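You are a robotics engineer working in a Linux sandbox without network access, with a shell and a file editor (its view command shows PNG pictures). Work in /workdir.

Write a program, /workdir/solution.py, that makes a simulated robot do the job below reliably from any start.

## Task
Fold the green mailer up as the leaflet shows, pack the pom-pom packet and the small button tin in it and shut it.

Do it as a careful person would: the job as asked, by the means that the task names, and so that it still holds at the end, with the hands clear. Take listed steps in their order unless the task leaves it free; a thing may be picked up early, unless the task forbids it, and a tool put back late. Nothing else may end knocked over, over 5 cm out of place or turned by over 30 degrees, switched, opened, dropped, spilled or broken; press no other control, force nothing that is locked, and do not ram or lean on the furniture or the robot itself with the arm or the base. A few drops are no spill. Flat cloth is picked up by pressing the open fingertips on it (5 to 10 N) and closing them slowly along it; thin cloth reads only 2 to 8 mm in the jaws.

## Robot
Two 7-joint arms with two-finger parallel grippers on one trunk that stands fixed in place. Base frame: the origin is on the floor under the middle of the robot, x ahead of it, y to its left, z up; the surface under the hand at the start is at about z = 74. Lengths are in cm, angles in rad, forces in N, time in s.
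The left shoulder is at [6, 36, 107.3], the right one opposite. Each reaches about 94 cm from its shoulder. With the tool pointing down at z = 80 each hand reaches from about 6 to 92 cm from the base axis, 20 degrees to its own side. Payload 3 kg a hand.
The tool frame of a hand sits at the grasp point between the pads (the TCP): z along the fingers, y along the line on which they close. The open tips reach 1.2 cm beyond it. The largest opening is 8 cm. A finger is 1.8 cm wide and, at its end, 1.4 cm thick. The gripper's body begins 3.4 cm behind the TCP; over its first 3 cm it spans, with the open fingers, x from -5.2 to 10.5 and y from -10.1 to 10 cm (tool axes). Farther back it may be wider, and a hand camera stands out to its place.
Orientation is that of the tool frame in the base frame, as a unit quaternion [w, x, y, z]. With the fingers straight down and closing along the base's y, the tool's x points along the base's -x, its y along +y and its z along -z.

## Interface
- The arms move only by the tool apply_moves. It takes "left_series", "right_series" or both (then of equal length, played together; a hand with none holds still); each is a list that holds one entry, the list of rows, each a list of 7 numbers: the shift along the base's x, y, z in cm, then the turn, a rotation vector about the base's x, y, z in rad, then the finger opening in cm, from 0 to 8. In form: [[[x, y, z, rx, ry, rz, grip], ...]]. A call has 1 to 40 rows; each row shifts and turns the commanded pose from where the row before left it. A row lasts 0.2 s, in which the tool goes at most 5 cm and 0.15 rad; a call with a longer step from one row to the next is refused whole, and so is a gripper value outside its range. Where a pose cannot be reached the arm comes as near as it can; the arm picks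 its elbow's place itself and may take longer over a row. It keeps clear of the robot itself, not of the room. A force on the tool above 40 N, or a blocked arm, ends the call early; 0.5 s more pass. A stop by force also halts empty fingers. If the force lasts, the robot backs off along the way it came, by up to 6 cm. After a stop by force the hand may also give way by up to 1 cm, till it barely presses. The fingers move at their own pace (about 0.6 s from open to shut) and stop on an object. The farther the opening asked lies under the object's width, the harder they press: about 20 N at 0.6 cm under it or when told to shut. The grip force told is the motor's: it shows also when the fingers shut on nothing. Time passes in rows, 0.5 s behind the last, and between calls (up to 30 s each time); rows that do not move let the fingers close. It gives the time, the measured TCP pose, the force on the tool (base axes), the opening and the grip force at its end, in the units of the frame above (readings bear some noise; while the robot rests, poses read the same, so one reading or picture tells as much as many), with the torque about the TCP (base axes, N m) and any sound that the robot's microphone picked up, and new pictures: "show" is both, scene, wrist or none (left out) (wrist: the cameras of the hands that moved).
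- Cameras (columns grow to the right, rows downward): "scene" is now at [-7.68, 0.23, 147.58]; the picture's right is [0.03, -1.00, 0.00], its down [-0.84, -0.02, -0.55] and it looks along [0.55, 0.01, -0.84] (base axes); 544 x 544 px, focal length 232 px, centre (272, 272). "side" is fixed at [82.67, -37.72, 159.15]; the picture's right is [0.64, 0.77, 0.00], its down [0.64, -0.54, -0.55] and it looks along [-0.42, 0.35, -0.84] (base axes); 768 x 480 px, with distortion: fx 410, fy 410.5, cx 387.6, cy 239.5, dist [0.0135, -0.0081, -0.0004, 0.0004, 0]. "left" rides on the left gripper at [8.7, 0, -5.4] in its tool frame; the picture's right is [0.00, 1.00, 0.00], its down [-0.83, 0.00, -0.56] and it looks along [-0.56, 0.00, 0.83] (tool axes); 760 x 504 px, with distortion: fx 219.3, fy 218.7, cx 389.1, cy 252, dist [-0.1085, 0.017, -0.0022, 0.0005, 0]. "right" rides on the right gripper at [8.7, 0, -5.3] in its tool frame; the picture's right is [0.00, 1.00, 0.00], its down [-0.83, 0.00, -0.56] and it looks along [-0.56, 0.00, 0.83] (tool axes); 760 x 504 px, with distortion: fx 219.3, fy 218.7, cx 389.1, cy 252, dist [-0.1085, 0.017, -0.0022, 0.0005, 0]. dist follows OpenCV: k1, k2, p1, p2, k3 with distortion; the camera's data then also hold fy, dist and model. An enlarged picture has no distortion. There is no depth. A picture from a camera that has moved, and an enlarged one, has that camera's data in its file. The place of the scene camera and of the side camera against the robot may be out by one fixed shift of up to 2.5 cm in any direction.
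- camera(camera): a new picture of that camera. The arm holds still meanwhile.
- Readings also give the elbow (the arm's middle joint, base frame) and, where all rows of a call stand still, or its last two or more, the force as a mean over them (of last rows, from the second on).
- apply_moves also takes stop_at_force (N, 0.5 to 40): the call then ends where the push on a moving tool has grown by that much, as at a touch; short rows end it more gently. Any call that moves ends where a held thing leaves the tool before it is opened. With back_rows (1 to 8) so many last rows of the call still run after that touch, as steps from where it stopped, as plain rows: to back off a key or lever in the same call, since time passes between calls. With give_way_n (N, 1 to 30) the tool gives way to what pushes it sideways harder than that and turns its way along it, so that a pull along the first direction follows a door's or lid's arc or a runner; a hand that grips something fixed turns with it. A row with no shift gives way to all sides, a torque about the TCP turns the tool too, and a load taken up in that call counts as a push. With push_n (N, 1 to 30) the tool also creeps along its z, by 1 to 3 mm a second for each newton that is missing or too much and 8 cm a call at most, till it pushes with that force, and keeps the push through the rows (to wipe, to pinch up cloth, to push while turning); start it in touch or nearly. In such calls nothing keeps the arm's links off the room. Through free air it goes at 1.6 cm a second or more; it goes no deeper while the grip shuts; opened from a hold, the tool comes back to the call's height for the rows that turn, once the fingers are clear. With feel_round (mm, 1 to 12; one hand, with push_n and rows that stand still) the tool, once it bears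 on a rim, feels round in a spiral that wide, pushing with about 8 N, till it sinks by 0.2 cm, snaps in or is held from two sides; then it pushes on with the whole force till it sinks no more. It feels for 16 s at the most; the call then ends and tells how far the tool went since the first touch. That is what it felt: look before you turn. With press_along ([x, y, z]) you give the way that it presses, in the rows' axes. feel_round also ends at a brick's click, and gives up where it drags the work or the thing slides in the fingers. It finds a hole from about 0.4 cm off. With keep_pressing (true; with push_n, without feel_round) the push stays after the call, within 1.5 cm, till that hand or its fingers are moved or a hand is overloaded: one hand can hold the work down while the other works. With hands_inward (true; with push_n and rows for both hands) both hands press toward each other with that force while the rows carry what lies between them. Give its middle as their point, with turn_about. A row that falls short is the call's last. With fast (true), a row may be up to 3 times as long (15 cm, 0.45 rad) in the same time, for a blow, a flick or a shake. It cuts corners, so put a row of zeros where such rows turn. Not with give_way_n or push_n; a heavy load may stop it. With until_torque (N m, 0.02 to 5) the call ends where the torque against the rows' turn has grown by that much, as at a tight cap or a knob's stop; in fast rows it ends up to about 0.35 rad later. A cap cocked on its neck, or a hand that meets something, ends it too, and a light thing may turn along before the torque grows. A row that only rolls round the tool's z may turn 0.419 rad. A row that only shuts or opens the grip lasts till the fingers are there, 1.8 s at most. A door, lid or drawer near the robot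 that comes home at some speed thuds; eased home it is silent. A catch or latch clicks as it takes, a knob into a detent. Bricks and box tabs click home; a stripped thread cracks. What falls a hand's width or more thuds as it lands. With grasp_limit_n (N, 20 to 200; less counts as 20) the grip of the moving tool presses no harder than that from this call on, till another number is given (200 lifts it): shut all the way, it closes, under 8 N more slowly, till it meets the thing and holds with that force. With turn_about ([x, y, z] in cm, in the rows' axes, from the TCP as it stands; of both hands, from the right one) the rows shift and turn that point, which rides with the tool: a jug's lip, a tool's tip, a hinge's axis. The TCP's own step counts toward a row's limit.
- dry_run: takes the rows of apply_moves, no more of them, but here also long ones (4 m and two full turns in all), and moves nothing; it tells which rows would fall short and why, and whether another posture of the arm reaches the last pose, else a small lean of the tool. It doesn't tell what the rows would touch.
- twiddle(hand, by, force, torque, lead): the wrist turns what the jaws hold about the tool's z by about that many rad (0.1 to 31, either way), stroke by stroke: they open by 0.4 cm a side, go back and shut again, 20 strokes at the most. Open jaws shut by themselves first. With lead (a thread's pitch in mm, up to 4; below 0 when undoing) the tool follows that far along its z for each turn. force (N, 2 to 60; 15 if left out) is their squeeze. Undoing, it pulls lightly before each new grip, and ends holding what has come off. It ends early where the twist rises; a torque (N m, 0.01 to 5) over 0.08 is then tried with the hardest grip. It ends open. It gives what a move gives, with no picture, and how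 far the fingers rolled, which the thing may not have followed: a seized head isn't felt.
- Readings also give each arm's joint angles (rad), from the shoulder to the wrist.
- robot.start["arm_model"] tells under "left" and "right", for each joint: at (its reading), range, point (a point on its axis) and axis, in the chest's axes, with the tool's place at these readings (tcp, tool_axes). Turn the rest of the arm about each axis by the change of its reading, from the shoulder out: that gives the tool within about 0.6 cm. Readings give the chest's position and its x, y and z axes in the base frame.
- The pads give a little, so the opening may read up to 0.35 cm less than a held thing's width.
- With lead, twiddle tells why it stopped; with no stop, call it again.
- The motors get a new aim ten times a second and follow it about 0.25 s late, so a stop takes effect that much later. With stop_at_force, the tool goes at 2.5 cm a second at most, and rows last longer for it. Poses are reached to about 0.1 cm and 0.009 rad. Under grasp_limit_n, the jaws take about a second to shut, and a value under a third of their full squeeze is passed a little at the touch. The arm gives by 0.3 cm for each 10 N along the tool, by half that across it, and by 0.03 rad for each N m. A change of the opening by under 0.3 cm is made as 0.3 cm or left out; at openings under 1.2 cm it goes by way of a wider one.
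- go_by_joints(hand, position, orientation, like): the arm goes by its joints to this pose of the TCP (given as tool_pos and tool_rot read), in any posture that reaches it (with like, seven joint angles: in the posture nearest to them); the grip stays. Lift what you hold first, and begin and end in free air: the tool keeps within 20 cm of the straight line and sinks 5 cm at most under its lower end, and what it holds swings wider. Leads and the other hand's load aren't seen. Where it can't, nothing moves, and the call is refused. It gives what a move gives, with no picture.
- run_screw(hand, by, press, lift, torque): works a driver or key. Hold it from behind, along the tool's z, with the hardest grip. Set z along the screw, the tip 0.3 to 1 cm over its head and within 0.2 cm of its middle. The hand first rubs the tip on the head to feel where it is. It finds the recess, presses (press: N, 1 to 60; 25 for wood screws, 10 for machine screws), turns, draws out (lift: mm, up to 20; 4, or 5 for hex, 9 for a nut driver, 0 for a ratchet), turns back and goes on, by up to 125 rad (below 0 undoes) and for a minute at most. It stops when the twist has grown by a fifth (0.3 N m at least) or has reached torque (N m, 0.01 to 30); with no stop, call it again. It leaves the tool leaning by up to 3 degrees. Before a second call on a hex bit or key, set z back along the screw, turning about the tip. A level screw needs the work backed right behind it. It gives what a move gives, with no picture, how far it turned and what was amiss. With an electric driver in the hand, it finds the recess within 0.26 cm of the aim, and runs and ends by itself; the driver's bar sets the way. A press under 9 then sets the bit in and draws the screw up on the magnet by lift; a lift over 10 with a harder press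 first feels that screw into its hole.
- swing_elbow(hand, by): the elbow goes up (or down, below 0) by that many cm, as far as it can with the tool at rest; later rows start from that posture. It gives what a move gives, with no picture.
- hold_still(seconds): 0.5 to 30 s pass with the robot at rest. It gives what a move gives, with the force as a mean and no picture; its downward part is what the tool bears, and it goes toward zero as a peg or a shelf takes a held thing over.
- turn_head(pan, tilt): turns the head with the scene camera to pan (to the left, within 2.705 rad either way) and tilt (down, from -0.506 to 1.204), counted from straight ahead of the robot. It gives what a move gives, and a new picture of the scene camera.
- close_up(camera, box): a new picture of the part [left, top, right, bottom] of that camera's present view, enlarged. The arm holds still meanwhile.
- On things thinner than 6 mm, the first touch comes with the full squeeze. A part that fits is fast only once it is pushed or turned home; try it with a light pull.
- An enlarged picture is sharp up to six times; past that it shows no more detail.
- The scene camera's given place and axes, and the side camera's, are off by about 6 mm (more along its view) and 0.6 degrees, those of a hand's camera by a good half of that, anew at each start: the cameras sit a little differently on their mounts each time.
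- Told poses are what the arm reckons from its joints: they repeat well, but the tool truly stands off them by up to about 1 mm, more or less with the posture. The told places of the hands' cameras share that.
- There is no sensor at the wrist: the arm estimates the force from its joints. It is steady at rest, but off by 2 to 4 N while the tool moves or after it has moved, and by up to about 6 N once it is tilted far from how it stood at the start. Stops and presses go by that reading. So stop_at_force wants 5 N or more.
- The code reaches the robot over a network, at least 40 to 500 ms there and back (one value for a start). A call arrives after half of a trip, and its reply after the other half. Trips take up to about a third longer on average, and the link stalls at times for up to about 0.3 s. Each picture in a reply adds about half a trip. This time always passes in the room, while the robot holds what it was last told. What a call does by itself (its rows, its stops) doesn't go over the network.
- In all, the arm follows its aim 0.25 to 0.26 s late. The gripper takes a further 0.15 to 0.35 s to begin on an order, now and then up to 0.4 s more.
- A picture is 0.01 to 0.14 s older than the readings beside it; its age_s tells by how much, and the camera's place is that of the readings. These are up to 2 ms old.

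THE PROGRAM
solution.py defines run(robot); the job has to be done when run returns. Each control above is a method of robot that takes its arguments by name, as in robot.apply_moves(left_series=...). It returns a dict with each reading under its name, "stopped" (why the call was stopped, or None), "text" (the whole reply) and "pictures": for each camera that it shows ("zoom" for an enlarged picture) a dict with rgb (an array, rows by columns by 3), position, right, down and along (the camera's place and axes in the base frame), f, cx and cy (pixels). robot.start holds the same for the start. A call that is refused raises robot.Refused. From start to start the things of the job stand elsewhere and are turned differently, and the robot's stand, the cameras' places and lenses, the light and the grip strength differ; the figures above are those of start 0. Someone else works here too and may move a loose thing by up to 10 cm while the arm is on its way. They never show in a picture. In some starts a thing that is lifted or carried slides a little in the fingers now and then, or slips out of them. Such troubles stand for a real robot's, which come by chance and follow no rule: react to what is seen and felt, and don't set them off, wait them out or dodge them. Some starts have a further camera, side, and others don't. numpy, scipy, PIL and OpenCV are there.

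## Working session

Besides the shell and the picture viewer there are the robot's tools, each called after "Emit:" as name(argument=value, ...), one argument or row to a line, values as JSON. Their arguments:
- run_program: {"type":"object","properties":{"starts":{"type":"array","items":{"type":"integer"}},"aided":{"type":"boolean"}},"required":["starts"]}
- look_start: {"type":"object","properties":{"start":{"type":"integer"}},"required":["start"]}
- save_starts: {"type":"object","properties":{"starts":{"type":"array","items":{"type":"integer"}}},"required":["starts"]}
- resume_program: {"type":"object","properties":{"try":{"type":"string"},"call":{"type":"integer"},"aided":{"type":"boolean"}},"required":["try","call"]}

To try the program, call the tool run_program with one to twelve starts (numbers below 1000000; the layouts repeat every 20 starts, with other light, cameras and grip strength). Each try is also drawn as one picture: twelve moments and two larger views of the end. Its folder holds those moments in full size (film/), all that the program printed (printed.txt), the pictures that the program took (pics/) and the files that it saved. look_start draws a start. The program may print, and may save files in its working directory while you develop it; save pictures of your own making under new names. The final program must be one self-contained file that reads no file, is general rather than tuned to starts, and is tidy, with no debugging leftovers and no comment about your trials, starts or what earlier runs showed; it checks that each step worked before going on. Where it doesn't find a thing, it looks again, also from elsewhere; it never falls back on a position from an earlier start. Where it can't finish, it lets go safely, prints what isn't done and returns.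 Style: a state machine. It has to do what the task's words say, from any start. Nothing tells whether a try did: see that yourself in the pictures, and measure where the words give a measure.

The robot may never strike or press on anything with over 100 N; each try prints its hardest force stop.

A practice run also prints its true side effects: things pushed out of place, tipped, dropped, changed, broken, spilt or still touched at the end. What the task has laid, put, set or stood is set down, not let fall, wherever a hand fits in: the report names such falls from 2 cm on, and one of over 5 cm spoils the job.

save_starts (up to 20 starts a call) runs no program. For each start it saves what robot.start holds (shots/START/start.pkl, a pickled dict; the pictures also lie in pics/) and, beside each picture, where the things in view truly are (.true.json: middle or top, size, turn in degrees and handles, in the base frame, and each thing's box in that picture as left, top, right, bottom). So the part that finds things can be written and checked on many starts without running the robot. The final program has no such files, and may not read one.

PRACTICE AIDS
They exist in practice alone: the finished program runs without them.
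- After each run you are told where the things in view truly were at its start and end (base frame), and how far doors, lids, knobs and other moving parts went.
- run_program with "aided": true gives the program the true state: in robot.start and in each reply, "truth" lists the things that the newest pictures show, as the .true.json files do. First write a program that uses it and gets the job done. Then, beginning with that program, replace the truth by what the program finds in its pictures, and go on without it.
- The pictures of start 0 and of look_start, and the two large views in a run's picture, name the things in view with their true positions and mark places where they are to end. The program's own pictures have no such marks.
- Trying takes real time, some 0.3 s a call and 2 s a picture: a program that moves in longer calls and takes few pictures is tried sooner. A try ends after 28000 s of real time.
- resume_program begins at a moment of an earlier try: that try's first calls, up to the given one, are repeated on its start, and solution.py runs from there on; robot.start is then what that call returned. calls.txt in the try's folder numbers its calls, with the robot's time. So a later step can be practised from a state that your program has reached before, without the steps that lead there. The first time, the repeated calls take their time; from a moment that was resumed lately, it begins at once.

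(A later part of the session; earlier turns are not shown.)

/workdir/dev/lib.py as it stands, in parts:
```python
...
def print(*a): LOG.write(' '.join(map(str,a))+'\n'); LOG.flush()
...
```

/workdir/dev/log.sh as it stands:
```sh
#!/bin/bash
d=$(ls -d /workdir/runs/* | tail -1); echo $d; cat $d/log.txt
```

```bash
cd /workdir; dev/log.sh | cut -c1-220
```

```text
/workdir/runs/022_start17
<start> [45.9  -4.63] 1.2 || [45.9, -4.6, 74.1] -89 0 
[hold] t=6 |l ERR=[-0.03 -0.06  0.71] 0d F=-6,3,21 || [45.9, -4.6, 74.1] -89 0 front=-0
[hold] t=10 |l ERR=[-0.01 -0.09  0.72] 0d F=-6,4,21 || [45.9, -4.6, 74.1] -89 0 front=0
  zc 0.31 errs [np.float64(0.05), np.float64(0.03)] z 0.14 F [-7.1 -0.5  2.2]
[lifted [3.0, 12.0, 0.0, 0.0]] t=30 |r F=-1,1,0 || [46.1, -4.7, 74.1] -88 0 front=0
<lifted> [46.06 -4.68] 1.5 || [46.1, -4.7, 74.1] -88 0 front=0
[hold] t=38 |l ERR=[ 0.02 -0.07  0.71] 0d F=-7,4,21 |r F=1,1,-0 || [46.1, -4.7, 74.1] -88 0 front=0
[fold] t=44 |r F=1,-2,0 || [46.1, -4.7, 74.1] -88 0 front=0
[held] t=51 |l ERR=[ 0.09 -0.12  0.71] 0d F=-6,2,20 |r F=1,-2,0 || [46.1, -4.7, 74.1] -88 0 front=0
<front done> [46.11 -4.7 ] 1.9 || [46.1, -4.7, 74.1] -88 0 front=0
  NOTE None right hand out of reach, approached as far as the arm can: row 13 (row 13: joint 1 at its end (1 is at the shoulder); short by 0.8 cm and 0.0 rad)
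[hold] t=67 |l ERR=[-0.05 -0.1   0.6 ] 0d F=-5,-1,19 || [46.1, -4.7, 74.2] -88 0 back=-0
  NOTE None right hand out of reach, approached as far as the arm can: row 1 (row 1: joint 1 at its end (1 is at the shoulder); short by 1.6 cm and 0.0 rad)
  NOTE None right hand out of reach, approached as far as the arm can: row 19 (row 19: joint 1, 2 at its end (1 is at the shoulder); short by 0.4 cm and 0.0 rad)
  NOTE None right hand out of reach, approached as far as the arm can: row 2 (row 2: joint 1, 2 at its end (1 is at the shoulder); short by 0.9 cm and 0.0 rad)
  NOTE None right hand out of reach, approached as far as the arm can: row 1 (row 1: joint 1, 2 at its end (1 is at the shoulder); short by 0.4 cm and 0.0 rad)
  NOTE None right hand out of reach, approached as far as the arm can: row 10 (row 10: joint 1 at its end (1 is at the shoulder); short by 0.3 cm and 0.0 rad)
  zc 4.92 errs [np.float64(-0.57), np.float64(-0.18), np.float64(-0.01)] z 0.13 F [-0.2  2.3  0.6]
[lifted [-0.0, -0.0, -0.0, -0.0]] t=101 |r ERR=[-3.61 -3.79  1.4 ] 3d F=-1,1,0 || [46.1, -4.7, 74.2] -88 0 back=-0
<back lifted> [46.14 -4.73] 1.5 || [46.1, -4.7, 74.2] -88 0 back=-0
  NOTE None right hand out of reach, approached as far as the arm can: row 3 (row 3: joint 1 at its end (1 is at the shoulder); short by 0.5 cm and 0.035 rad)
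  NOTE back 50 right hand out of reach, approached as far as the arm can: row 1 (row 1: joint 1 at its end (1 is at the shoulder); short by 1.0 cm and 0.052 rad)
[back 50] t=107 |r F=0,3,1 || [46.1, -4.7, 74.2] -88 0 back=-0
  NOTE back 90 right hand out of reach, approached as far as the arm can: row 1 (row 1: joint 1 at its end (1 is at the shoulder); short by 0.8 cm and 0.07 rad)
[back 90] t=107 |r F=-0,1,1 || [46.1, -4.7, 74.2] -88 0 back=-0
[back 120] t=113 |r F=-0,1,-1 || [46.1, -4.7, 74.2] -88 0 back=-0
[back 140] t=116 |r F=0,0,0 || [46.1, -4.7, 74.2] -88 0 back=-0
[back 148] t=118 |r F=0,-0,1 || [46.1, -4.7, 74.2] -88 0 back=-0
[back 154] t=120 |r F=1,1,-0 || [46.1, -4.7, 74.2] -88 0 back=-0
[held] t=126 |l ERR=[-0.  -0.1  0.6] 0d F=-4,-1,19 |r F=1,1,-0 || [46.1, -4.7, 74.2] -88 0 back=-0
<back done> [46.14 -4.73] 1.5 || [46.1, -4.7, 74.2] -88 0 back=-0
[end] t=131 |l ERR=[-0.  -0.1  0.6] 0d F=-4,-1,18 |r F=-1,1,-1 || [46.1, -4.7, 74.2] -88 0 back=-0
```

```bash
cd /workdir; ls; ls dev; cat dev/lib.py
```

```text
__pycache__
dev
pics
runs
shots
solution.py
start0
geo.py
lib.py
log.sh
mk.sh
model.py
py
sheet.py
import numpy as np, cv2, json, time
from scipy.spatial.transform import Rotation as Rot
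np.set_printoptions(precision=2, suppress=True, linewidth=160)
HANDS=('left','right')
rad=np.radians
LOG=open('log.txt' if __name__!='lib' else '/dev/stdout','w')
def print(*a): LOG.write(' '.join(map(str,a))+'\n'); LOG.flush()
def A(*a): return np.array(a,float)
def rot(axis,deg):
    a={'x':(1,0,0),'y':(0,1,0),'z':(0,0,1)}[axis] if isinstance(axis,str) else axis
    a=np.array(a,float); return Rot.from_rotvec(a/np.linalg.norm(a)*rad(deg)).as_matrix()
DOWN=np.diag([-1.,1,-1])
def qmat(q): return Rot.from_quat([q[1],q[2],q[3],q[0]]).as_matrix()
def rvec(R): return Rot.from_matrix(R).as_rotvec()
SHORT={'left lid wing':'Lw','right lid wing':'Rw','tuck flap':'tuck','lid':'lid','back wall':'back','front wall':'front','left back ear':'Lbe','right back ear':'Rbe','left front ear':'Lfe','right front ear':'Rfe','left outer wall':'Lo','right outer wall':'Ro','left wall top':'Lt','right wall top':'Rt','left inner wall':'Li','right inner wall':'Ri'}
class Bot:
    def __init__(s,robot):
        s.r=robot; s.last=robot.start; s.cmd={}; s.grip={}; s.T={}; s.seen(robot.start)
        for h in HANDS: s.sync(h); s.grip[h]=float(np.clip(round(s.last[h+'_opening'],1),0,8))
    def seen(s,r):
        s.fresh={}
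        for t in r.get('truth') or []: s.T[t['name']]=t; s.fresh[t['name']]=t
    def pose(s,h): return np.array(s.last[h+'_tool_pos'],float), qmat(s.last[h+'_tool_rot'])
    def sync(s,h): s.cmd[h]=s.pose(h)
    def force(s,h): return np.array(s.last[h+'_contact_force'])
    def plan(s,h,w,v,wv):
        p,R=s.cmd[h]; g=s.grip[h]; out=[]
        return out
    def go(s,left=None,right=None,v=3.0,w=0.14,tag=None,**kw):
        """each: list of (p,R,g) waypoints (None keeps)"""
        W={h:(x if isinstance(x,list) else [x]) for h,x in (('left',left),('right',right)) if x is not None}
        n=max(len(x) for x in W.values())
        cur={h:(s.cmd[h][0],s.cmd[h][1],s.grip[h]) for h in W}
        rows={h:[] for h in W}; poses={h:[] for h in W}
        for i in range(n):
            tg={}; k=1
            for h in W:
                x=W[h][min(i,len(W[h])-1)]; x=tuple(x)+(None,)*(3-len(x))
                tg[h]=tuple(c if a is None else a for a,c in zip(x,cur[h]))
                k=max(k,int(np.ceil(np.linalg.norm(tg[h][0]-cur[h][0])/v-1e-6)),int(np.ceil(np.linalg.norm(rvec(tg[h][1]@cur[h][1].T))/w-1e-6)))
            for h in W:
                dp=(tg[h][0]-cur[h][0])/k; dr=rvec(tg[h][1]@cur[h][1].T)/k
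                for j in range(k):
                    rows[h].append([*map(float,dp),*map(float,dr),float(tg[h][2])])
                    poses[h].append((cur[h][0]+dp*(j+1),Rot.from_rotvec(dr*(j+1)).as_matrix()@cur[h][1],tg[h][2]))
                cur[h]=tg[h]
        N=len(next(iter(rows.values())))
        for a in range(0,N,40):
            r=s.r.apply_moves(**{h+'_series':[rows[h][a:a+40]] for h in W},**kw); s.last=r; s.seen(r)
            for h in W:
                p,R,g=poses[h][min(a+40,N)-1]; s.cmd[h]=(p,R); s.grip[h]=g
            ex=[l for l in r['text'].split('\n') if not l.startswith(('time_s','left_','right_','chest','head','left joints','right joints','stops so far'))]
            if ex and not r['stopped']: print('  NOTE',tag,' / '.join(ex)[:300])
            for h in W:
                if h+' hand out of reach' in r['text']: s.sync(h)
            if r['stopped']:
                print('  STOP',tag,r['stopped'][:200])
                for h in (HANDS if 'limit' in r['stopped'] else W): s.sync(h)
                break
        if tag is not None: s.rep(tag,W)
        return r
    def rep(s,tag,hs=HANDS):
        o=f"[{tag}] t={s.last['time_s']:.0f}"
        for h in hs:
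            p,R=s.pose(h); e=np.degrees(np.linalg.norm(rvec(R@s.cmd[h][1].T)))
            d=p-s.cmd[h][0]; o+=f" |{h[0]} "+(f"ERR={d} {e:.0f}d " if np.linalg.norm(d)>0.25 or e>1.5 else "")+"F=%.0f,%.0f,%.0f"%tuple(s.force(h))+(f" g={s.last[h+'_opening']}" if abs(s.last[h+'_opening']-s.grip[h])>0.12 else "")
        snd=[l for l in s.last['text'].split('\n') if 'sound' in l.lower() or 'hear' in l.lower()]
        print(o,*snd,s.angs())
    def angs(s):
        m=s.fresh.get('green mailer'); o=f"|| {m['centre']} {m['yaw']:.0f} {m['tilt']} " if m else '|| '
        return o+' '.join(f"{k}={s.fresh['green mailer '+n]['now']:.0f}" for n,k in SHORT.items() if 'green mailer '+n in s.fresh and (abs(s.fresh['green mailer '+n]['now'])>0.7 or k in s.watch))
    watch=()
    def ang(s): print(s.angs())
    def cam(s,c):
        r=s.r.camera(camera=c); s.seen(r); return r['pictures'][c]
    def wait(s,t,tag=None):
        r=s.r.hold_still(seconds=t); s.last=r; s.seen(r)
        if tag: s.rep(tag)
    def zoom(s,c,P,half,name=None):
        """half: cm at the point"""
        if not hasattr(s,'cams'): s.cams={}
        if c in('left','right') or c not in s.cams: s.cams[c]=s.cam(c)
        p=s.cams[c]; u,v=project(p,np.array([P]))[0]; h=half*p['f']/((np.array(P)-p['position'])@p['along'])
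        H,W=p['rgb'].shape[:2]; hx=h*W/H
        u=np.clip(u,hx,W-hx); v=np.clip(v,h,H-h)
        r=s.r.close_up(camera=c,box=[int(u-hx),int(v-h),int(u+hx),int(v+h)]); s.seen(r)
        return r['pictures']['zoom']
def project(p,P):
    d=np.asarray(P,float)-p['position']; z=d@p['along']; x=d@p['right']/z; y=d@p['down']/z
    if 'dist' in p:
        k1,k2,p1,p2,k3=p['dist']; r2=x*x+y*y; k=1+r2*(k1+r2*(k2+r2*k3))
        x,y=x*k+2*p1*x*y+p2*(r2+2*x*x),y*k+p1*(r2+2*y*y)+2*p2*x*y
    return np.stack([p['cx']+p['f']*x,p['cy']+p.get('fy',p['f'])*y],-1)
class Frame:
    def __init__(s,x,y,deg,z=74.0): s.o=A(x,y,z); s.R=rot('z',deg); s.deg=deg
    def p(s,*a): return s.o+s.R@np.array(a[0] if len(a)==1 else a,float)
    def loc(s,p): return s.R.T@(np.array(p)-s.o)
    def at(s,pt,R,tip=(0,0,1.2),g=None):
        """pose that puts the tool point tip at pt (frame coords), R in frame coords"""
        R=s.R@R; return (s.p(pt)-R@np.array(tip,float),R,g)
def truth_frame(b):
    m=b.T['green mailer']; P=[];Q=[]
    return Frame(m['centre'][0],m['centre'][1],m['yaw']+90)

def unproject(p,uv,z):
    uv=np.atleast_2d(np.array(uv,float)); x=(uv[:,0]-p['cx'])/p['f']; y=(uv[:,1]-p['cy'])/p.get('fy',p['f'])
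    if 'dist' in p:
        q=cv2.undistortPointsIter(np.stack([x,y],-1)[:,None],np.eye(3),np.array(p['dist'],float),None,None,(3,40,1e-7))[:,0]; x,y=q.T
    d=p['along']+x[:,None]*p['right']+y[:,None]*p['down']
    return p['position']+d*((z-p['position'][2])/d[:,2])[:,None]
def loadpic(f):
    p={k:(np.array(v) if isinstance(v,list) else v) for k,v in json.load(open(f[:-3]+'json')).items()}; p['rgb']=cv2.imread(f)[...,::-1].copy(); return p

def lowest(R,g):
    P=np.array([(x,s*(g/2+y),z) for x,z in((-.9,1.0),(.9,1.0),(-.7,1.2),(.7,1.2)) for y in(0,1.45) for s in(-1,1)]); return (P@R.T)[:,2].min()
Z=lambda d: rot('z',d)@DOWN
def cs(a): return np.cos(rad(a)),np.sin(rad(a))
PIV={'front wall':(-5.65,0),'back wall':(5.65,0),'left outer wall':(0,9.32),'right outer wall':(0,-9.32)}
def look(b,tag=None):
    b.cam('scene'); m=b.T['green mailer']; P=[(0,0)]; Q=[m['centre'][:2]]
    for k,v in PIV.items():
        if 'green mailer '+k in b.fresh: P.append(v); Q.append(b.fresh['green mailer '+k]['pivot'][:2])
    P=np.array(P,float)@A(1,0)+1j*(np.array(P,float)@A(0,1)); Q=np.array(Q)@A(1,0)+1j*(np.array(Q)@A(0,1))
    r=np.exp(1j*rad(m['yaw']+90))*6+((Q-Q.mean())*np.conj(P-P.mean())).sum(); r/=abs(r); o=Q.mean()-r*P.mean()
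    M=Frame(o.real,o.imag,np.degrees(np.angle(r)))
    if tag: print(f'<{tag}>',M.o[:2],round(M.deg,1),b.angs())
    return M
def now(b,k): return b.T['green mailer '+{v:n for n,v in SHORT.items()}[k]]['now']
def tipz(b,h,g=0):
    p,R=b.pose(h); return p[2]+lowest(R,g)
def up(w,dz): return (w[0]+A(0,0,dz),)+tuple(w[1:])
def level(b,h,w,z,g=0,n=3):
    """bring the lowest point of the fingers to height z; returns the offset needed"""
    dz=z-(w[0][2]+lowest(w[1],g))
    b.go(**{h:up(w,dz+0.3)},v=0.4); dz+=z+0.3-tipz(b,h,g); o=[]
    for i in range(n):
        b.go(**{h:up(w,dz)},v=0.1); e=z-tipz(b,h,g); o.append(round(e,2))
        if abs(e)<0.035: break
        dz+=e*0.8
    return dz,o
def corner_lift(b,h,M,hinge,u,L,spin,d,amax,side=0,key=None,gap=0.12,inset=1.5):
    """hinge point, outward dir u, edge at hinge+L*u+side*v"""
    u=A(*u,0); v=np.cross(A(0,0,1),u); R=Z(spin); O=A(*hinge,0)+side*v
    tip=max([A(x,y,1.2) for x in(-.9,.9) for y in(-1.45,1.45)],key=lambda t:-(R@t)@u)
    def at(a,r,z=0): c,s=cs(a); return M.at(O+r*c*u+A(0,0,r*s+z),R,tip=tip,g=0)
    b.go(**{h:[at(0,L-inset-1.5,4),at(0,L-inset-1.5,0.9)]},v=2); b.go(**{h:at(0,L-inset-1.5,0.1)},v=0.2); zc=tipz(b,h)
    b.go(**{h:[at(0,L-inset-1.5,1),at(0,L+0.6,1)]},v=1)
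    dz,o=level(b,h,at(0,L+0.6),zc-0.3+gap)
    b.go(**{h:at(0,L-d,dz)},v=0.15); print('  zc',round(zc-74,2),'errs',o,'z',round(tipz(b,h)-zc+0.3,2),'F',b.force(h))
    o=[]
    for a in list(range(5,amax,10))+[amax]:
        b.go(**{h:[at(x,L-d,dz) for x in (a-5,a)]},v=0.3 if a>5 else 0.15); o.append(now(b,key))
    b.wait(4); b.rep('lifted '+str(o),[h])
    b.go(**{h:[at(amax*0.6,L-d,dz),at(amax*0.6,L+1,dz),at(amax*0.6,L+1,dz+2)]},v=0.6)
```

```bash
cd /workdir; cat dev/model.py; cat dev/mk.sh dev/log.sh dev/sheet.py; tail -80 runs/022_start17/solution.py
```

```text
import sys; sys.path.insert(0,'/workdir/dev')
from lib import *
import builtins; print=builtins.print
def mir(P,sx=1,sy=1): return [(x*sx,y*sy) for x,y in P]
def sym(P): return P+mir(P[::-1],1,-1)
EAR=[(11.7,8.99),(11.55,11.85),(10.1,14.25),(6.45,14.25),(6.0,13.9),(5.95,8.99)]
WING=[(22.4,8.2),(20.5,13.65),(17.0,13.65),(16.1,13.1),(14.4,11.9),(13.4,10.9),(12.8,10.0),(12.35,8.9),(12.3,8.2)]
PAN={'base':(None,None,None,sym([(-5.65,9.25),(5.65,9.25)])),
 'front':('base',(-5.65,0),(-1,0),sym([(-11.87,9.1),(-5.65,9.1)])),
 'back':('base',(5.65,0),(1,0),sym([(5.65,9.1),(11.95,9.1)])),
 'lid':('back',(11.95,0),(1,0),sym([(11.95,8.35),(22.92,8.35)])),
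 'tuck':('lid',(22.92,0),(1,0),sym([(22.92,7.8),(26.4,7.8),(27.9,7.2),(28.62,5.6)]))}
for n,s in (('L',1),('R',-1)):
    PAN[n+'fe']=('front',(0,8.99*s),(0,s),mir(EAR,-1,s)); PAN[n+'be']=('back',(0,8.99*s),(0,s),mir(EAR,1,s))
    PAN[n+'w']=('lid',(0,8.2*s),(0,s),mir(WING,1,s))
    PAN[n+'o']=('base',(0,9.32*s),(0,s),mir([(-5.85,9.32),(-5.85,15.63),(5.85,15.63),(5.85,9.32)],1,s))
    PAN[n+'t']=(n+'o',(0,15.63*s),(0,s),mir([(-5.85,15.63),(-5.85,16.31),(5.85,16.31),(5.85,15.63)],1,s))
    PAN[n+'i']=(n+'t',(0,16.31*s),(0,s),mir([(-5.4,16.31),(-5.1,22.5),(5.1,22.5),(5.4,16.31)],1,s))
def frames(q):
    T={}
    for n,(par,o,u,_) in PAN.items():
        if par is None: T[n]=(np.eye(3),A(0,0,0.15)); continue
        R=rot((u[1],-u[0],0),q.get(n,0)); o=A(*o,0); Rp,tp=T[par]; T[n]=(Rp@R,tp+Rp@(o-R@o))
    return T
def samples(P,d=0.4):
    P=np.array(P,np.float32); lo,hi=P.min(0),P.max(0)
    G=np.stack(np.meshgrid(np.arange(lo[0],hi[0],d),np.arange(lo[1],hi[1],d)),-1).reshape(-1,2)
    G=[g for g in G if cv2.pointPolygonTest(P,(float(g[0]),float(g[1])),False)>=0]
    for a,c in zip(P,np.roll(P,-1,0)): G+=list(np.linspace(a,c,int(np.linalg.norm(a-c)/0.2)+2))
    G=np.array(G); return np.c_[G,G[:,0]*0]
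SAM={n:samples(v[3]) for n,v in PAN.items()}
def box(x,y,z): return (A(np.mean(x),np.mean(y),np.mean(z)),A(np.ptp(x),np.ptp(y),np.ptp(z))/2,np.eye(3))
def hand(g):
    H={}
    for n,s in(('+',1),('-',-1)):
        H['tip'+n]=box((-.9,.9),(s*g/2,s*(g/2+1.45)),(-.7,1.2))
        H['fin'+n]=(A(0,s*(g/2+1.35),-1.3),A(.95,.65,1.2),rot('x',s*30))
        H['fb'+n]=box((-1.05,1.05),(s*g/2,s*(g/2+2.65)),(-3.6,-2.2))
    H['body']=box((-2.2,2.2),(-10.1,10.1),(-6,-3.4)); H['body2']=box((-3.2,3.2),(-10.2,10.2),(-10.3,-5.2))
    H['black']=box((-5.2,-3.2),(-1.8,1.8),(-8.5,-4)); H['cam']=(A(8.7,0,-5.4),A(1.4,1.4,1.4),rot('y',-34))
    H['stalk']=(A(5.5,0,-7.6),A(3,.6,.6),rot('y',-30)); H['l7']=box((-4,4),(-4,4),(-16,-10.3))
    H['l7b']=(A(0,0,-13),A(4,4,2.8),rot('z',45)); H['grip']=(A(-4.3,-4.3,-13.5),A(3.2,2.2,2),rot('z',45))
    H['l6']=box((-4.6,4.6),(-4.6,4.6),(-26,-16))
    return H
def sdf(B,P):
    c,h,R=B; d=np.abs((P-c)@R)-h; return np.linalg.norm(np.maximum(d,0),axis=1)+np.minimum(d.max(1),0)
def bpts(B,d=0.8):
    c,h,R=B; G=np.stack(np.meshgrid(*[np.linspace(-a,a,max(2,int(2*a/d)+1)) for a in h]),-1).reshape(-1,3)
    G=G[(np.abs(np.abs(G)-h)<1e-6).any(1)]; return c+G@R.T
def card(q):
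    T=frames(q); return {n:SAM[n]@T[n][0].T+T[n][1] for n in PAN}
def clear(w,C,other=None):
    """w=(tcp,R,g) in M coordinates -> {(handpart,thing):distance}"""
    p,R,g=w; H=hand(g); out={}
    for n,P in C.items():
        L=(P-p)@R
        for k,B in H.items(): out[k,n]=sdf(B,L).min()-0.15
    for k,B in H.items():
        c,h,Rb=B; out[k,'table']=(p+R@c)[2]-np.abs((R@Rb)[2])@h
    if other is not None:
        for n,B in hand(other[2]).items():
            L=(bpts(B)@other[1].T+other[0]-p)@R
            for k,B2 in H.items(): out[k,'o.'+n]=sdf(B2,L).min()
    return out
def report(tag,seq,lim=0.8,skip=()):
    """seq: [(w,q,other)] ; prints the closest pairs over the sequence"""
    best={}
    for i,(w,q,o) in enumerate(seq):
        for k,d in clear(w,card(q),o).items():
            if d<best.get(k,(lim*(2.5 if k[1][:2]=='o.' else 1),))[0]: best[k]=(d,i)
    print(tag+':',', '.join(f'{a}/{b} {d:.1f}@{i}' for (a,b),(d,i) in sorted(best.items(),key=lambda t:t[1])[:14] if b not in skip and (a,b) not in skip))
M0=Frame(0,0,0,0)
def draw(items,name='/tmp/s.png',views=((200,35),(270,0),(180,0),(180,89)),S=11,W=480):
    rows=[]
    for ws,q in items:
        r=[]
        for az,el in views:
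            d=A(np.cos(rad(az))*np.cos(rad(el)),np.sin(rad(az))*np.cos(rad(el)),np.sin(rad(el))); x=np.cross(A(0,0,1),d); x/=np.linalg.norm(x); y=np.cross(x,d)
            im=np.full((W*3//4,W,3),255,np.uint8); F=[]; T=frames(q)
            for n,v in PAN.items(): F.append((np.c_[v[3],np.zeros(len(v[3]))]@T[n][0].T+T[n][1],(120,200,120)))
            for w,col in zip(ws,((255,170,150),(150,170,255))):
                for c,h,R in hand(w[2]).values():
                    for a in range(3):
                        for s in(-1,1):
                            e=np.roll(np.array([(s,-1,-1),(s,1,-1),(s,1,1),(s,-1,1)]),a,1)*h; F.append(((c+e@R.T)@w[1].T+w[0],col))
            for P,col in sorted(F,key=lambda f:f[0].mean(0)@d):
                uv=np.int32(np.c_[(P-A(0,0,8))@x,(P-A(0,0,8))@y]*S+(W/2,W*3/8)); cv2.fillPoly(im,[uv],col); cv2.polylines(im,[uv],True,(0,0,0),1,cv2.LINE_AA)
            r.append(im)
        rows.append(np.hstack(r))
    cv2.imwrite(name,np.vstack(rows))
#!/bin/bash
cd /workdir; cat dev/lib.py - > solution.py; python3 -m py_compile solution.py
#!/bin/bash
d=$(ls -d /workdir/runs/* | tail -1); echo $d; cat $d/log.txt
import sys,cv2,glob,numpy as np,os
# sheet.py [run] pattern cols width [idx...]
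runs=sorted(glob.glob('/workdir/runs/*'))
run=runs[-1] if sys.argv[1]=='-' else [r for r in runs if os.path.basename(r).startswith(sys.argv[1])][0]
f=sorted(glob.glob(f'{run}/{sys.argv[2]}')); cols=int(sys.argv[3]); W=int(sys.argv[4])
if len(sys.argv)>5: f=[f[int(i)] for i in sys.argv[5:]]
I=[]
for x in f:
    a=cv2.imread(x); a=cv2.resize(a,(W,int(a.shape[0]*W/a.shape[1])),interpolation=cv2.INTER_AREA if W<a.shape[1] else cv2.INTER_CUBIC)
    cv2.putText(a,os.path.basename(x)[:-4],(4,16),0,0.5,(0,0,255),2); I.append(a)
rows=[]
for i in range(0,len(I),cols):
    r=I[i:i+cols]; H=max(a.shape[0] for a in r)
    r=[np.pad(a,((0,H-a.shape[0]),(0,0),(0,0))) for a in r]+[np.zeros((H,W,3),np.uint8)]*(cols-len(r))
    rows.append(np.hstack(r))
cv2.imwrite('/tmp/s.png',np.vstack(rows)); print(run,len(f))
    return Frame(m['centre'][0],m['centre'][1],m['yaw']+90)

def unproject(p,uv,z):
    uv=np.atleast_2d(np.array(uv,float)); x=(uv[:,0]-p['cx'])/p['f']; y=(uv[:,1]-p['cy'])/p.get('fy',p['f'])
    if 'dist' in p:
        q=cv2.undistortPointsIter(np.stack([x,y],-1)[:,None],np.eye(3),np.array(p['dist'],float),None,None,(3,40,1e-7))[:,0]; x,y=q.T
    d=p['along']+x[:,None]*p['right']+y[:,None]*p['down']
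    return p['position']+d*((z-p['position'][2])/d[:,2])[:,None]
def loadpic(f):
    p={k:(np.array(v) if isinstance(v,list) else v) for k,v in json.load(open(f[:-3]+'json')).items()}; p['rgb']=cv2.imread(f)[...,::-1].copy(); return p

def lowest(R,g):
    P=np.array([(x,s*(g/2+y),z) for x,z in((-.9,1.0),(.9,1.0),(-.7,1.2),(.7,1.2)) for y in(0,1.45) for s in(-1,1)]); return (P@R.T)[:,2].min()
Z=lambda d: rot('z',d)@DOWN
def cs(a): return np.cos(rad(a)),np.sin(rad(a))
PIV={'front wall':(-5.65,0),'back wall':(5.65,0),'left outer wall':(0,9.32),'right outer wall':(0,-9.32)}
def look(b,tag=None):
    b.cam('scene'); m=b.T['green mailer']; P=[(0,0)]; Q=[m['centre'][:2]]
    for k,v in PIV.items():
        if 'green mailer '+k in b.fresh: P.append(v); Q.append(b.fresh['green mailer '+k]['pivot'][:2])
    P=np.array(P,float)@A(1,0)+1j*(np.array(P,float)@A(0,1)); Q=np.array(Q)@A(1,0)+1j*(np.array(Q)@A(0,1))
    r=np.exp(1j*rad(m['yaw']+90))*6+((Q-Q.mean())*np.conj(P-P.mean())).sum(); r/=abs(r); o=Q.mean()-r*P.mean()
    M=Frame(o.real,o.imag,np.degrees(np.angle(r)))
    if tag: print(f'<{tag}>',M.o[:2],round(M.deg,1),b.angs())
    return M
def now(b,k): return b.T['green mailer '+{v:n for n,v in SHORT.items()}[k]]['now']
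def tipz(b,h,g=0):
    p,R=b.pose(h); return p[2]+lowest(R,g)
def up(w,dz): return (w[0]+A(0,0,dz),)+tuple(w[1:])
def level(b,h,w,z,g=0,n=3):
    """bring the lowest point of the fingers to height z; returns the offset needed"""
    dz=z-(w[0][2]+lowest(w[1],g))
    b.go(**{h:up(w,dz+0.3)},v=0.4); dz+=z+0.3-tipz(b,h,g); o=[]
    for i in range(n):
        b.go(**{h:up(w,dz)},v=0.1); e=z-tipz(b,h,g); o.append(round(e,2))
        if abs(e)<0.035: break
        dz+=e*0.8
    return dz,o
def corner_lift(b,h,M,hinge,u,L,spin,d,amax,side=0,key=None,gap=0.12,inset=1.5):
    """hinge point, outward dir u, edge at hinge+L*u+side*v"""
    u=A(*u,0); v=np.cross(A(0,0,1),u); R=Z(spin); O=A(*hinge,0)+side*v
    tip=max([A(x,y,1.2) for x in(-.9,.9) for y in(-1.45,1.45)],key=lambda t:-(R@t)@u)
    def at(a,r,z=0): c,s=cs(a); return M.at(O+r*c*u+A(0,0,r*s+z),R,tip=tip,g=0)
    b.go(**{h:[at(0,L-inset-1.5,4),at(0,L-inset-1.5,0.9)]},v=2); b.go(**{h:at(0,L-inset-1.5,0.1)},v=0.2); zc=tipz(b,h)
    b.go(**{h:[at(0,L-inset-1.5,1),at(0,L+0.6,1)]},v=1)
    dz,o=level(b,h,at(0,L+0.6),zc-0.3+gap)
    b.go(**{h:at(0,L-d,dz)},v=0.15); print('  zc',round(zc-74,2),'errs',o,'z',round(tipz(b,h)-zc+0.3,2),'F',b.force(h))
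    o=[]
    for a in list(range(5,amax,10))+[amax]:
        b.go(**{h:[at(x,L-d,dz) for x in (a-5,a)]},v=0.3 if a>5 else 0.15); o.append(now(b,key))
    b.wait(4); b.rep('lifted '+str(o),[h])
    b.go(**{h:[at(amax*0.6,L-d,dz),at(amax*0.6,L+1,dz),at(amax*0.6,L+1,dz+2)]},v=0.6)
def run(robot):
    b=Bot(robot); b.watch=('front',)
    M=look(b,'start'); RH=rot('y',38)@DOWN
    b.go(left=M.at((3.5,2,5),RH,g=8),right=M.at((-11,-4,8),Z(45),g=0))
    b.go(left=M.at((3.5,2,1.3),RH),v=1.5); b.go(left=M.at((3.5,2,0.1),RH),v=0.2,tag='hold')
    b.go(left=M.at((3.5,2,1.3),RH),v=0.5);b.go(left=M.at((0.5,-1,1.3),RH),v=1.5); b.go(left=M.at((0.5,-1,0.1),RH),v=0.2,tag='hold')
    corner_lift(b,'right',M,(-5.65,0),(-1,0),6.22,45,0.5,35,side=3,key='front',inset=0.5)
    b.go(left=M.at((0.5,-1,1.3),RH),v=0.5); M=look(b,'lifted')
    def at(a,r=5.1):
        c,s=cs(a); return M.at((-5.65-r*c-0.15*s,-5,0.15+r*s-0.15*c),rot('y',np.interp(a,(90,145),(-20,-33)))@DOWN,tip=(-0.8,0,1.15))
    b.go(left=M.at((3.7,3,1.3),RH),right=up(at(6,7.2),1.5)); b.go(left=M.at((3.7,3,0.1),RH),right=at(6,7.2),v=0.2,tag='hold')
    b.go(right=[at(12,5.8),at(20,5.3)]+[at(a) for a in range(30,141,10)]+[at(146)],v=0.6,tag='fold'); b.wait(6,'held')
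    b.go(right=[at(a) for a in range(140,69,-10)]+[up(at(60,7),4)],v=1)
    b.go(left=M.at((3.7,3,1.3),RH),v=0.5); b.go(left=[M.at((6,3,12),RH),M.at((0,18,12),Z(-90))],right=M.at((-5,-15,14),DOWN))
    M=look(b,'front done'); b.watch=('back',)
    RH=rot('x',-20)@Z(-90)
    b.go(right=[M.at((10,-8,14),Z(-45)),M.at((21,10,6),Z(-45))])
    b.go(left=M.at((0,18.5,1.2),RH),v=1.5); b.go(left=M.at((0,18.5,0.0),RH),v=0.2,tag='hold')
    corner_lift(b,'right',M,(5.65,0),(1,0),16.05,-45,0.3,35,side=10.2,key='back')
    M=look(b,'back lifted')
    def at(a,r=21.6):
        c,s=cs(a); return M.at((5.65+r*c+0.15*s,3,0.15+r*s-0.15*c),rot('y',np.interp(a,(20,90,145),(15,25,0)))@DOWN,tip=(0.8,0,1.15))
    a0=now(b,'back')
    b.go(right=[up(at(a0,24.5),4),at(a0-4,24.5)],v=2)
    for A0,A1 in ((a0-2,50),(50,90),(90,120),(120,140),(140,148),(148,154)):
        b.go(right=[at(a,np.interp(a,(a0,45,100,150),(22.7,22.2,21.2,21))) for a in np.linspace(A0,A1,6)],v=1.2,tag=f'back {A1}',show='scene')
    b.wait(6,'held')
    b.go(right=[at(a) for a in range(150,69,-10)]+[up(at(70),3)],v=2); look(b,'back done'); b.rep('end')
```

View /workdir/start0/pics/000_scene.png

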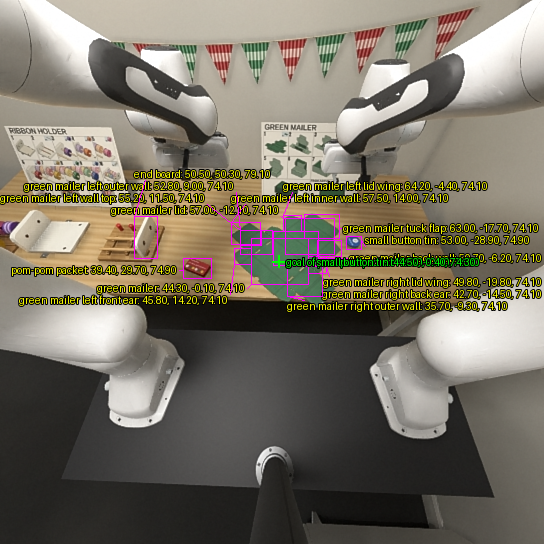

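```bash
cd /workdir; python3 -c "
import pickle,numpy as np
s=pickle.load(open('shots/17/start.pkl','rb'))
print([k for k in s])
for h in ('left','right'):
    m=s['arm_model'][h]
    print(h,{k:v for k,v in m.items() if k!='joints'} if isinstance(m,dict) else '')
    for j in (m['joints'] if 'joints' in m else m): print(j)
"; cat runs/022_start17/log.txt | cut -c1-400; ls runs/022_start17; tail -5 runs/022_start17/calls.txt | cut -c1-300
```

```text
['stopped', 'text', 'time_s', 'left_tool_pos', 'left_tool_rot', 'left_contact_force', 'left_ft_torque', 'left_opening', 'left_grip_force', 'left_joint angles', 'left_elbow', 'right_tool_pos', 'right_tool_rot', 'right_contact_force', 'right_ft_torque', 'right_opening', 'right_grip_force', 'right_joint angles', 'right_elbow', 'chest position', 'chest axes', 'head pan, tilt', 'pictures', 'arm_model']
left {'at': [0.18535, 0.27471, 0.06388, 1.96035, -0.02234, 0.9074, 0.26023], 'range': [[-2.86234, 2.86234], [-1.72788, 1.72788], [-2.86234, 2.86234], [0.10472, 3.03687], [-2.86234, 2.86234], [-0.57596, 3.12414], [-3.64774, 2.07694]], 'point': [[6.0, 36.0, 0.0], [6.0, 36.0, 0.0], [14.42, 34.42, 30.42], [22.12, 32.44, 28.18], [56.3, 23.52, 11.03], [56.3, 23.52, 11.03], [64.81, 21.26, 0.33]], 'axis': [[0.0, 0.0, -1.0], [0.1843, 0.9829, 0.0], [-0.2666, 0.05, -0.9625], [0.2443, 0.9695, -0.0173], [-0.7613, 0.2028, 0.6159], [0.2577, 0.9662, 0.0003], [0.0, -0.0003, 1.0]], 'slides': [False, False, False, False, False, False, False], 'tcp': [64.81, 21.26, -9.67], 'tool_axes': [[-1.0, 0.0003, 0.0], [0.0003, 1.0, 0.0003], [0.0, 0.0003, -1.0]]}
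at
range
point
axis
slides
tcp
tool_axes
right {'at': [0.03264, -0.39985, 0.08343, 2.48954, 0.03752, 1.05104, 0.09058], 'range': [[-2.86234, 2.86234], [-1.72788, 1.72788], [-2.86234, 2.86234], [0.10472, 3.03687], [-2.86234, 2.86234], [-0.57596, 3.12414], [-3.64774, 2.07694]], 'point': [[6.0, -36.0, 0.0], [6.0, -36.0, 0.0], [-6.29, -36.4, 29.11], [1.25, -35.47, 32.31], [38.49, -31.76, 20.39], [38.49, -31.76, 20.39], [47.26, -30.96, 9.69]], 'axis': [[0.0, 0.0, 1.0], [-0.0326, 0.9995, 0.0], [-0.389, -0.0127, 0.9211], [-0.1092, 0.9935, -0.0324], [0.8643, 0.0788, -0.4967], [-0.0907, 0.9959, 0.0001], [0.0, 0.0001, -1.0]], 'slides': [False, False, False, False, False, False, False], 'tcp': [47.26, -30.96, -0.31], 'tool_axes': [[-1.0, -0.0003, 0.0], [-0.0003, 1.0, 0.0001], [0.0, 0.0001, -1.0]]}
at
range
point
axis
slides
tcp
tool_axes
<start> [45.9  -4.63] 1.2 || [45.9, -4.6, 74.1] -89 0 
[hold] t=6 |l ERR=[-0.03 -0.06  0.71] 0d F=-6,3,21 || [45.9, -4.6, 74.1] -89 0 front=-0
[hold] t=10 |l ERR=[-0.01 -0.09  0.72] 0d F=-6,4,21 || [45.9, -4.6, 74.1] -89 0 front=0
  zc 0.31 errs [np.float64(0.05), np.float64(0.03)] z 0.14 F [-7.1 -0.5  2.2]
[lifted [3.0, 12.0, 0.0, 0.0]] t=30 |r F=-1,1,0 || [46.1, -4.7, 74.1] -88 0 front=0
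<lifted> [46.06 -4.68] 1.5 || [46.1, -4.7, 74.1] -88 0 front=0
[hold] t=38 |l ERR=[ 0.02 -0.07  0.71] 0d F=-7,4,21 |r F=1,1,-0 || [46.1, -4.7, 74.1] -88 0 front=0
[fold] t=44 |r F=1,-2,0 || [46.1, -4.7, 74.1] -88 0 front=0
[held] t=51 |l ERR=[ 0.09 -0.12  0.71] 0d F=-6,2,20 |r F=1,-2,0 || [46.1, -4.7, 74.1] -88 0 front=0
<front done> [46.11 -4.7 ] 1.9 || [46.1, -4.7, 74.1] -88 0 front=0
  NOTE None right hand out of reach, approached as far as the arm can: row 13 (row 13: joint 1 at its end (1 is at the shoulder); short by 0.8 cm and 0.0 rad)
[hold] t=67 |l ERR=[-0.05 -0.1   0.6 ] 0d F=-5,-1,19 || [46.1, -4.7, 74.2] -88 0 back=-0
  NOTE None right hand out of reach, approached as far as the arm can: row 1 (row 1: joint 1 at its end (1 is at the shoulder); short by 1.6 cm and 0.0 rad)
  NOTE None right hand out of reach, approached as far as the arm can: row 19 (row 19: joint 1, 2 at its end (1 is at the shoulder); short by 0.4 cm and 0.0 rad)
  NOTE None right hand out of reach, approached as far as the arm can: row 2 (row 2: joint 1, 2 at its end (1 is at the shoulder); short by 0.9 cm and 0.0 rad)
  NOTE None right hand out of reach, approached as far as the arm can: row 1 (row 1: joint 1, 2 at its end (1 is at the shoulder); short by 0.4 cm and 0.0 rad)
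  NOTE None right hand out of reach, approached as far as the arm can: row 10 (row 10: joint 1 at its end (1 is at the shoulder); short by 0.3 cm and 0.0 rad)
  zc 4.92 errs [np.float64(-0.57), np.float64(-0.18), np.float64(-0.01)] z 0.13 F [-0.2  2.3  0.6]
[lifted [-0.0, -0.0, -0.0, -0.0]] t=101 |r ERR=[-3.61 -3.79  1.4 ] 3d F=-1,1,0 || [46.1, -4.7, 74.2] -88 0 back=-0
<back lifted> [46.14 -4.73] 1.5 || [46.1, -4.7, 74.2] -88 0 back=-0
  NOTE None right hand out of reach, approached as far as the arm can: row 3 (row 3: joint 1 at its end (1 is at the shoulder); short by 0.5 cm and 0.035 rad)
  NOTE back 50 right hand out of reach, approached as far as the arm can: row 1 (row 1: joint 1 at its end (1 is at the shoulder); short by 1.0 cm and 0.052 rad)
[back 50] t=107 |r F=0,3,1 || [46.1, -4.7, 74.2] -88 0 back=-0
  NOTE back 90 right hand out of reach, approached as far as the arm can: row 1 (row 1: joint 1 at its end (1 is at the shoulder); short by 0.8 cm and 0.07 rad)
[back 90] t=107 |r F=-0,1,1 || [46.1, -4.7, 74.2] -88 0 back=-0
[back 120] t=113 |r F=-0,1,-1 || [46.1, -4.7, 74.2] -88 0 back=-0
[back 140] t=116 |r F=0,0,0 || [46.1, -4.7, 74.2] -88 0 back=-0
[back 148] t=118 |r F=0,-0,1 || [46.1, -4.7, 74.2] -88 0 back=-0
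[back 154] t=120 |r F=1,1,-0 || [46.1, -4.7, 74.2] -88 0 back=-0
[held] t=126 |l ERR=[-0.  -0.1  0.6] 0d F=-4,-1,19 |r F=1,1,-0 || [46.1, -4.7, 74.2] -88 0 back=-0
<back done> [46.14 -4.73] 1.5 || [46.1, -4.7, 74.2] -88 0 back=-0
[end] t=131 |l ERR=[-0.  -0.1  0.6] 0d F=-4,-1,18 |r F=-1,1,-1 || [46.1, -4.7, 74.2] -88 0 back=-0
calls.txt
film
film.png
log.txt
pics
printed.txt
solution.py
56 117.8 s apply_moves
57 119.7 s apply_moves
58 126.3 s hold_still
59 130.7 s apply_moves
60 130.7 s camera
```

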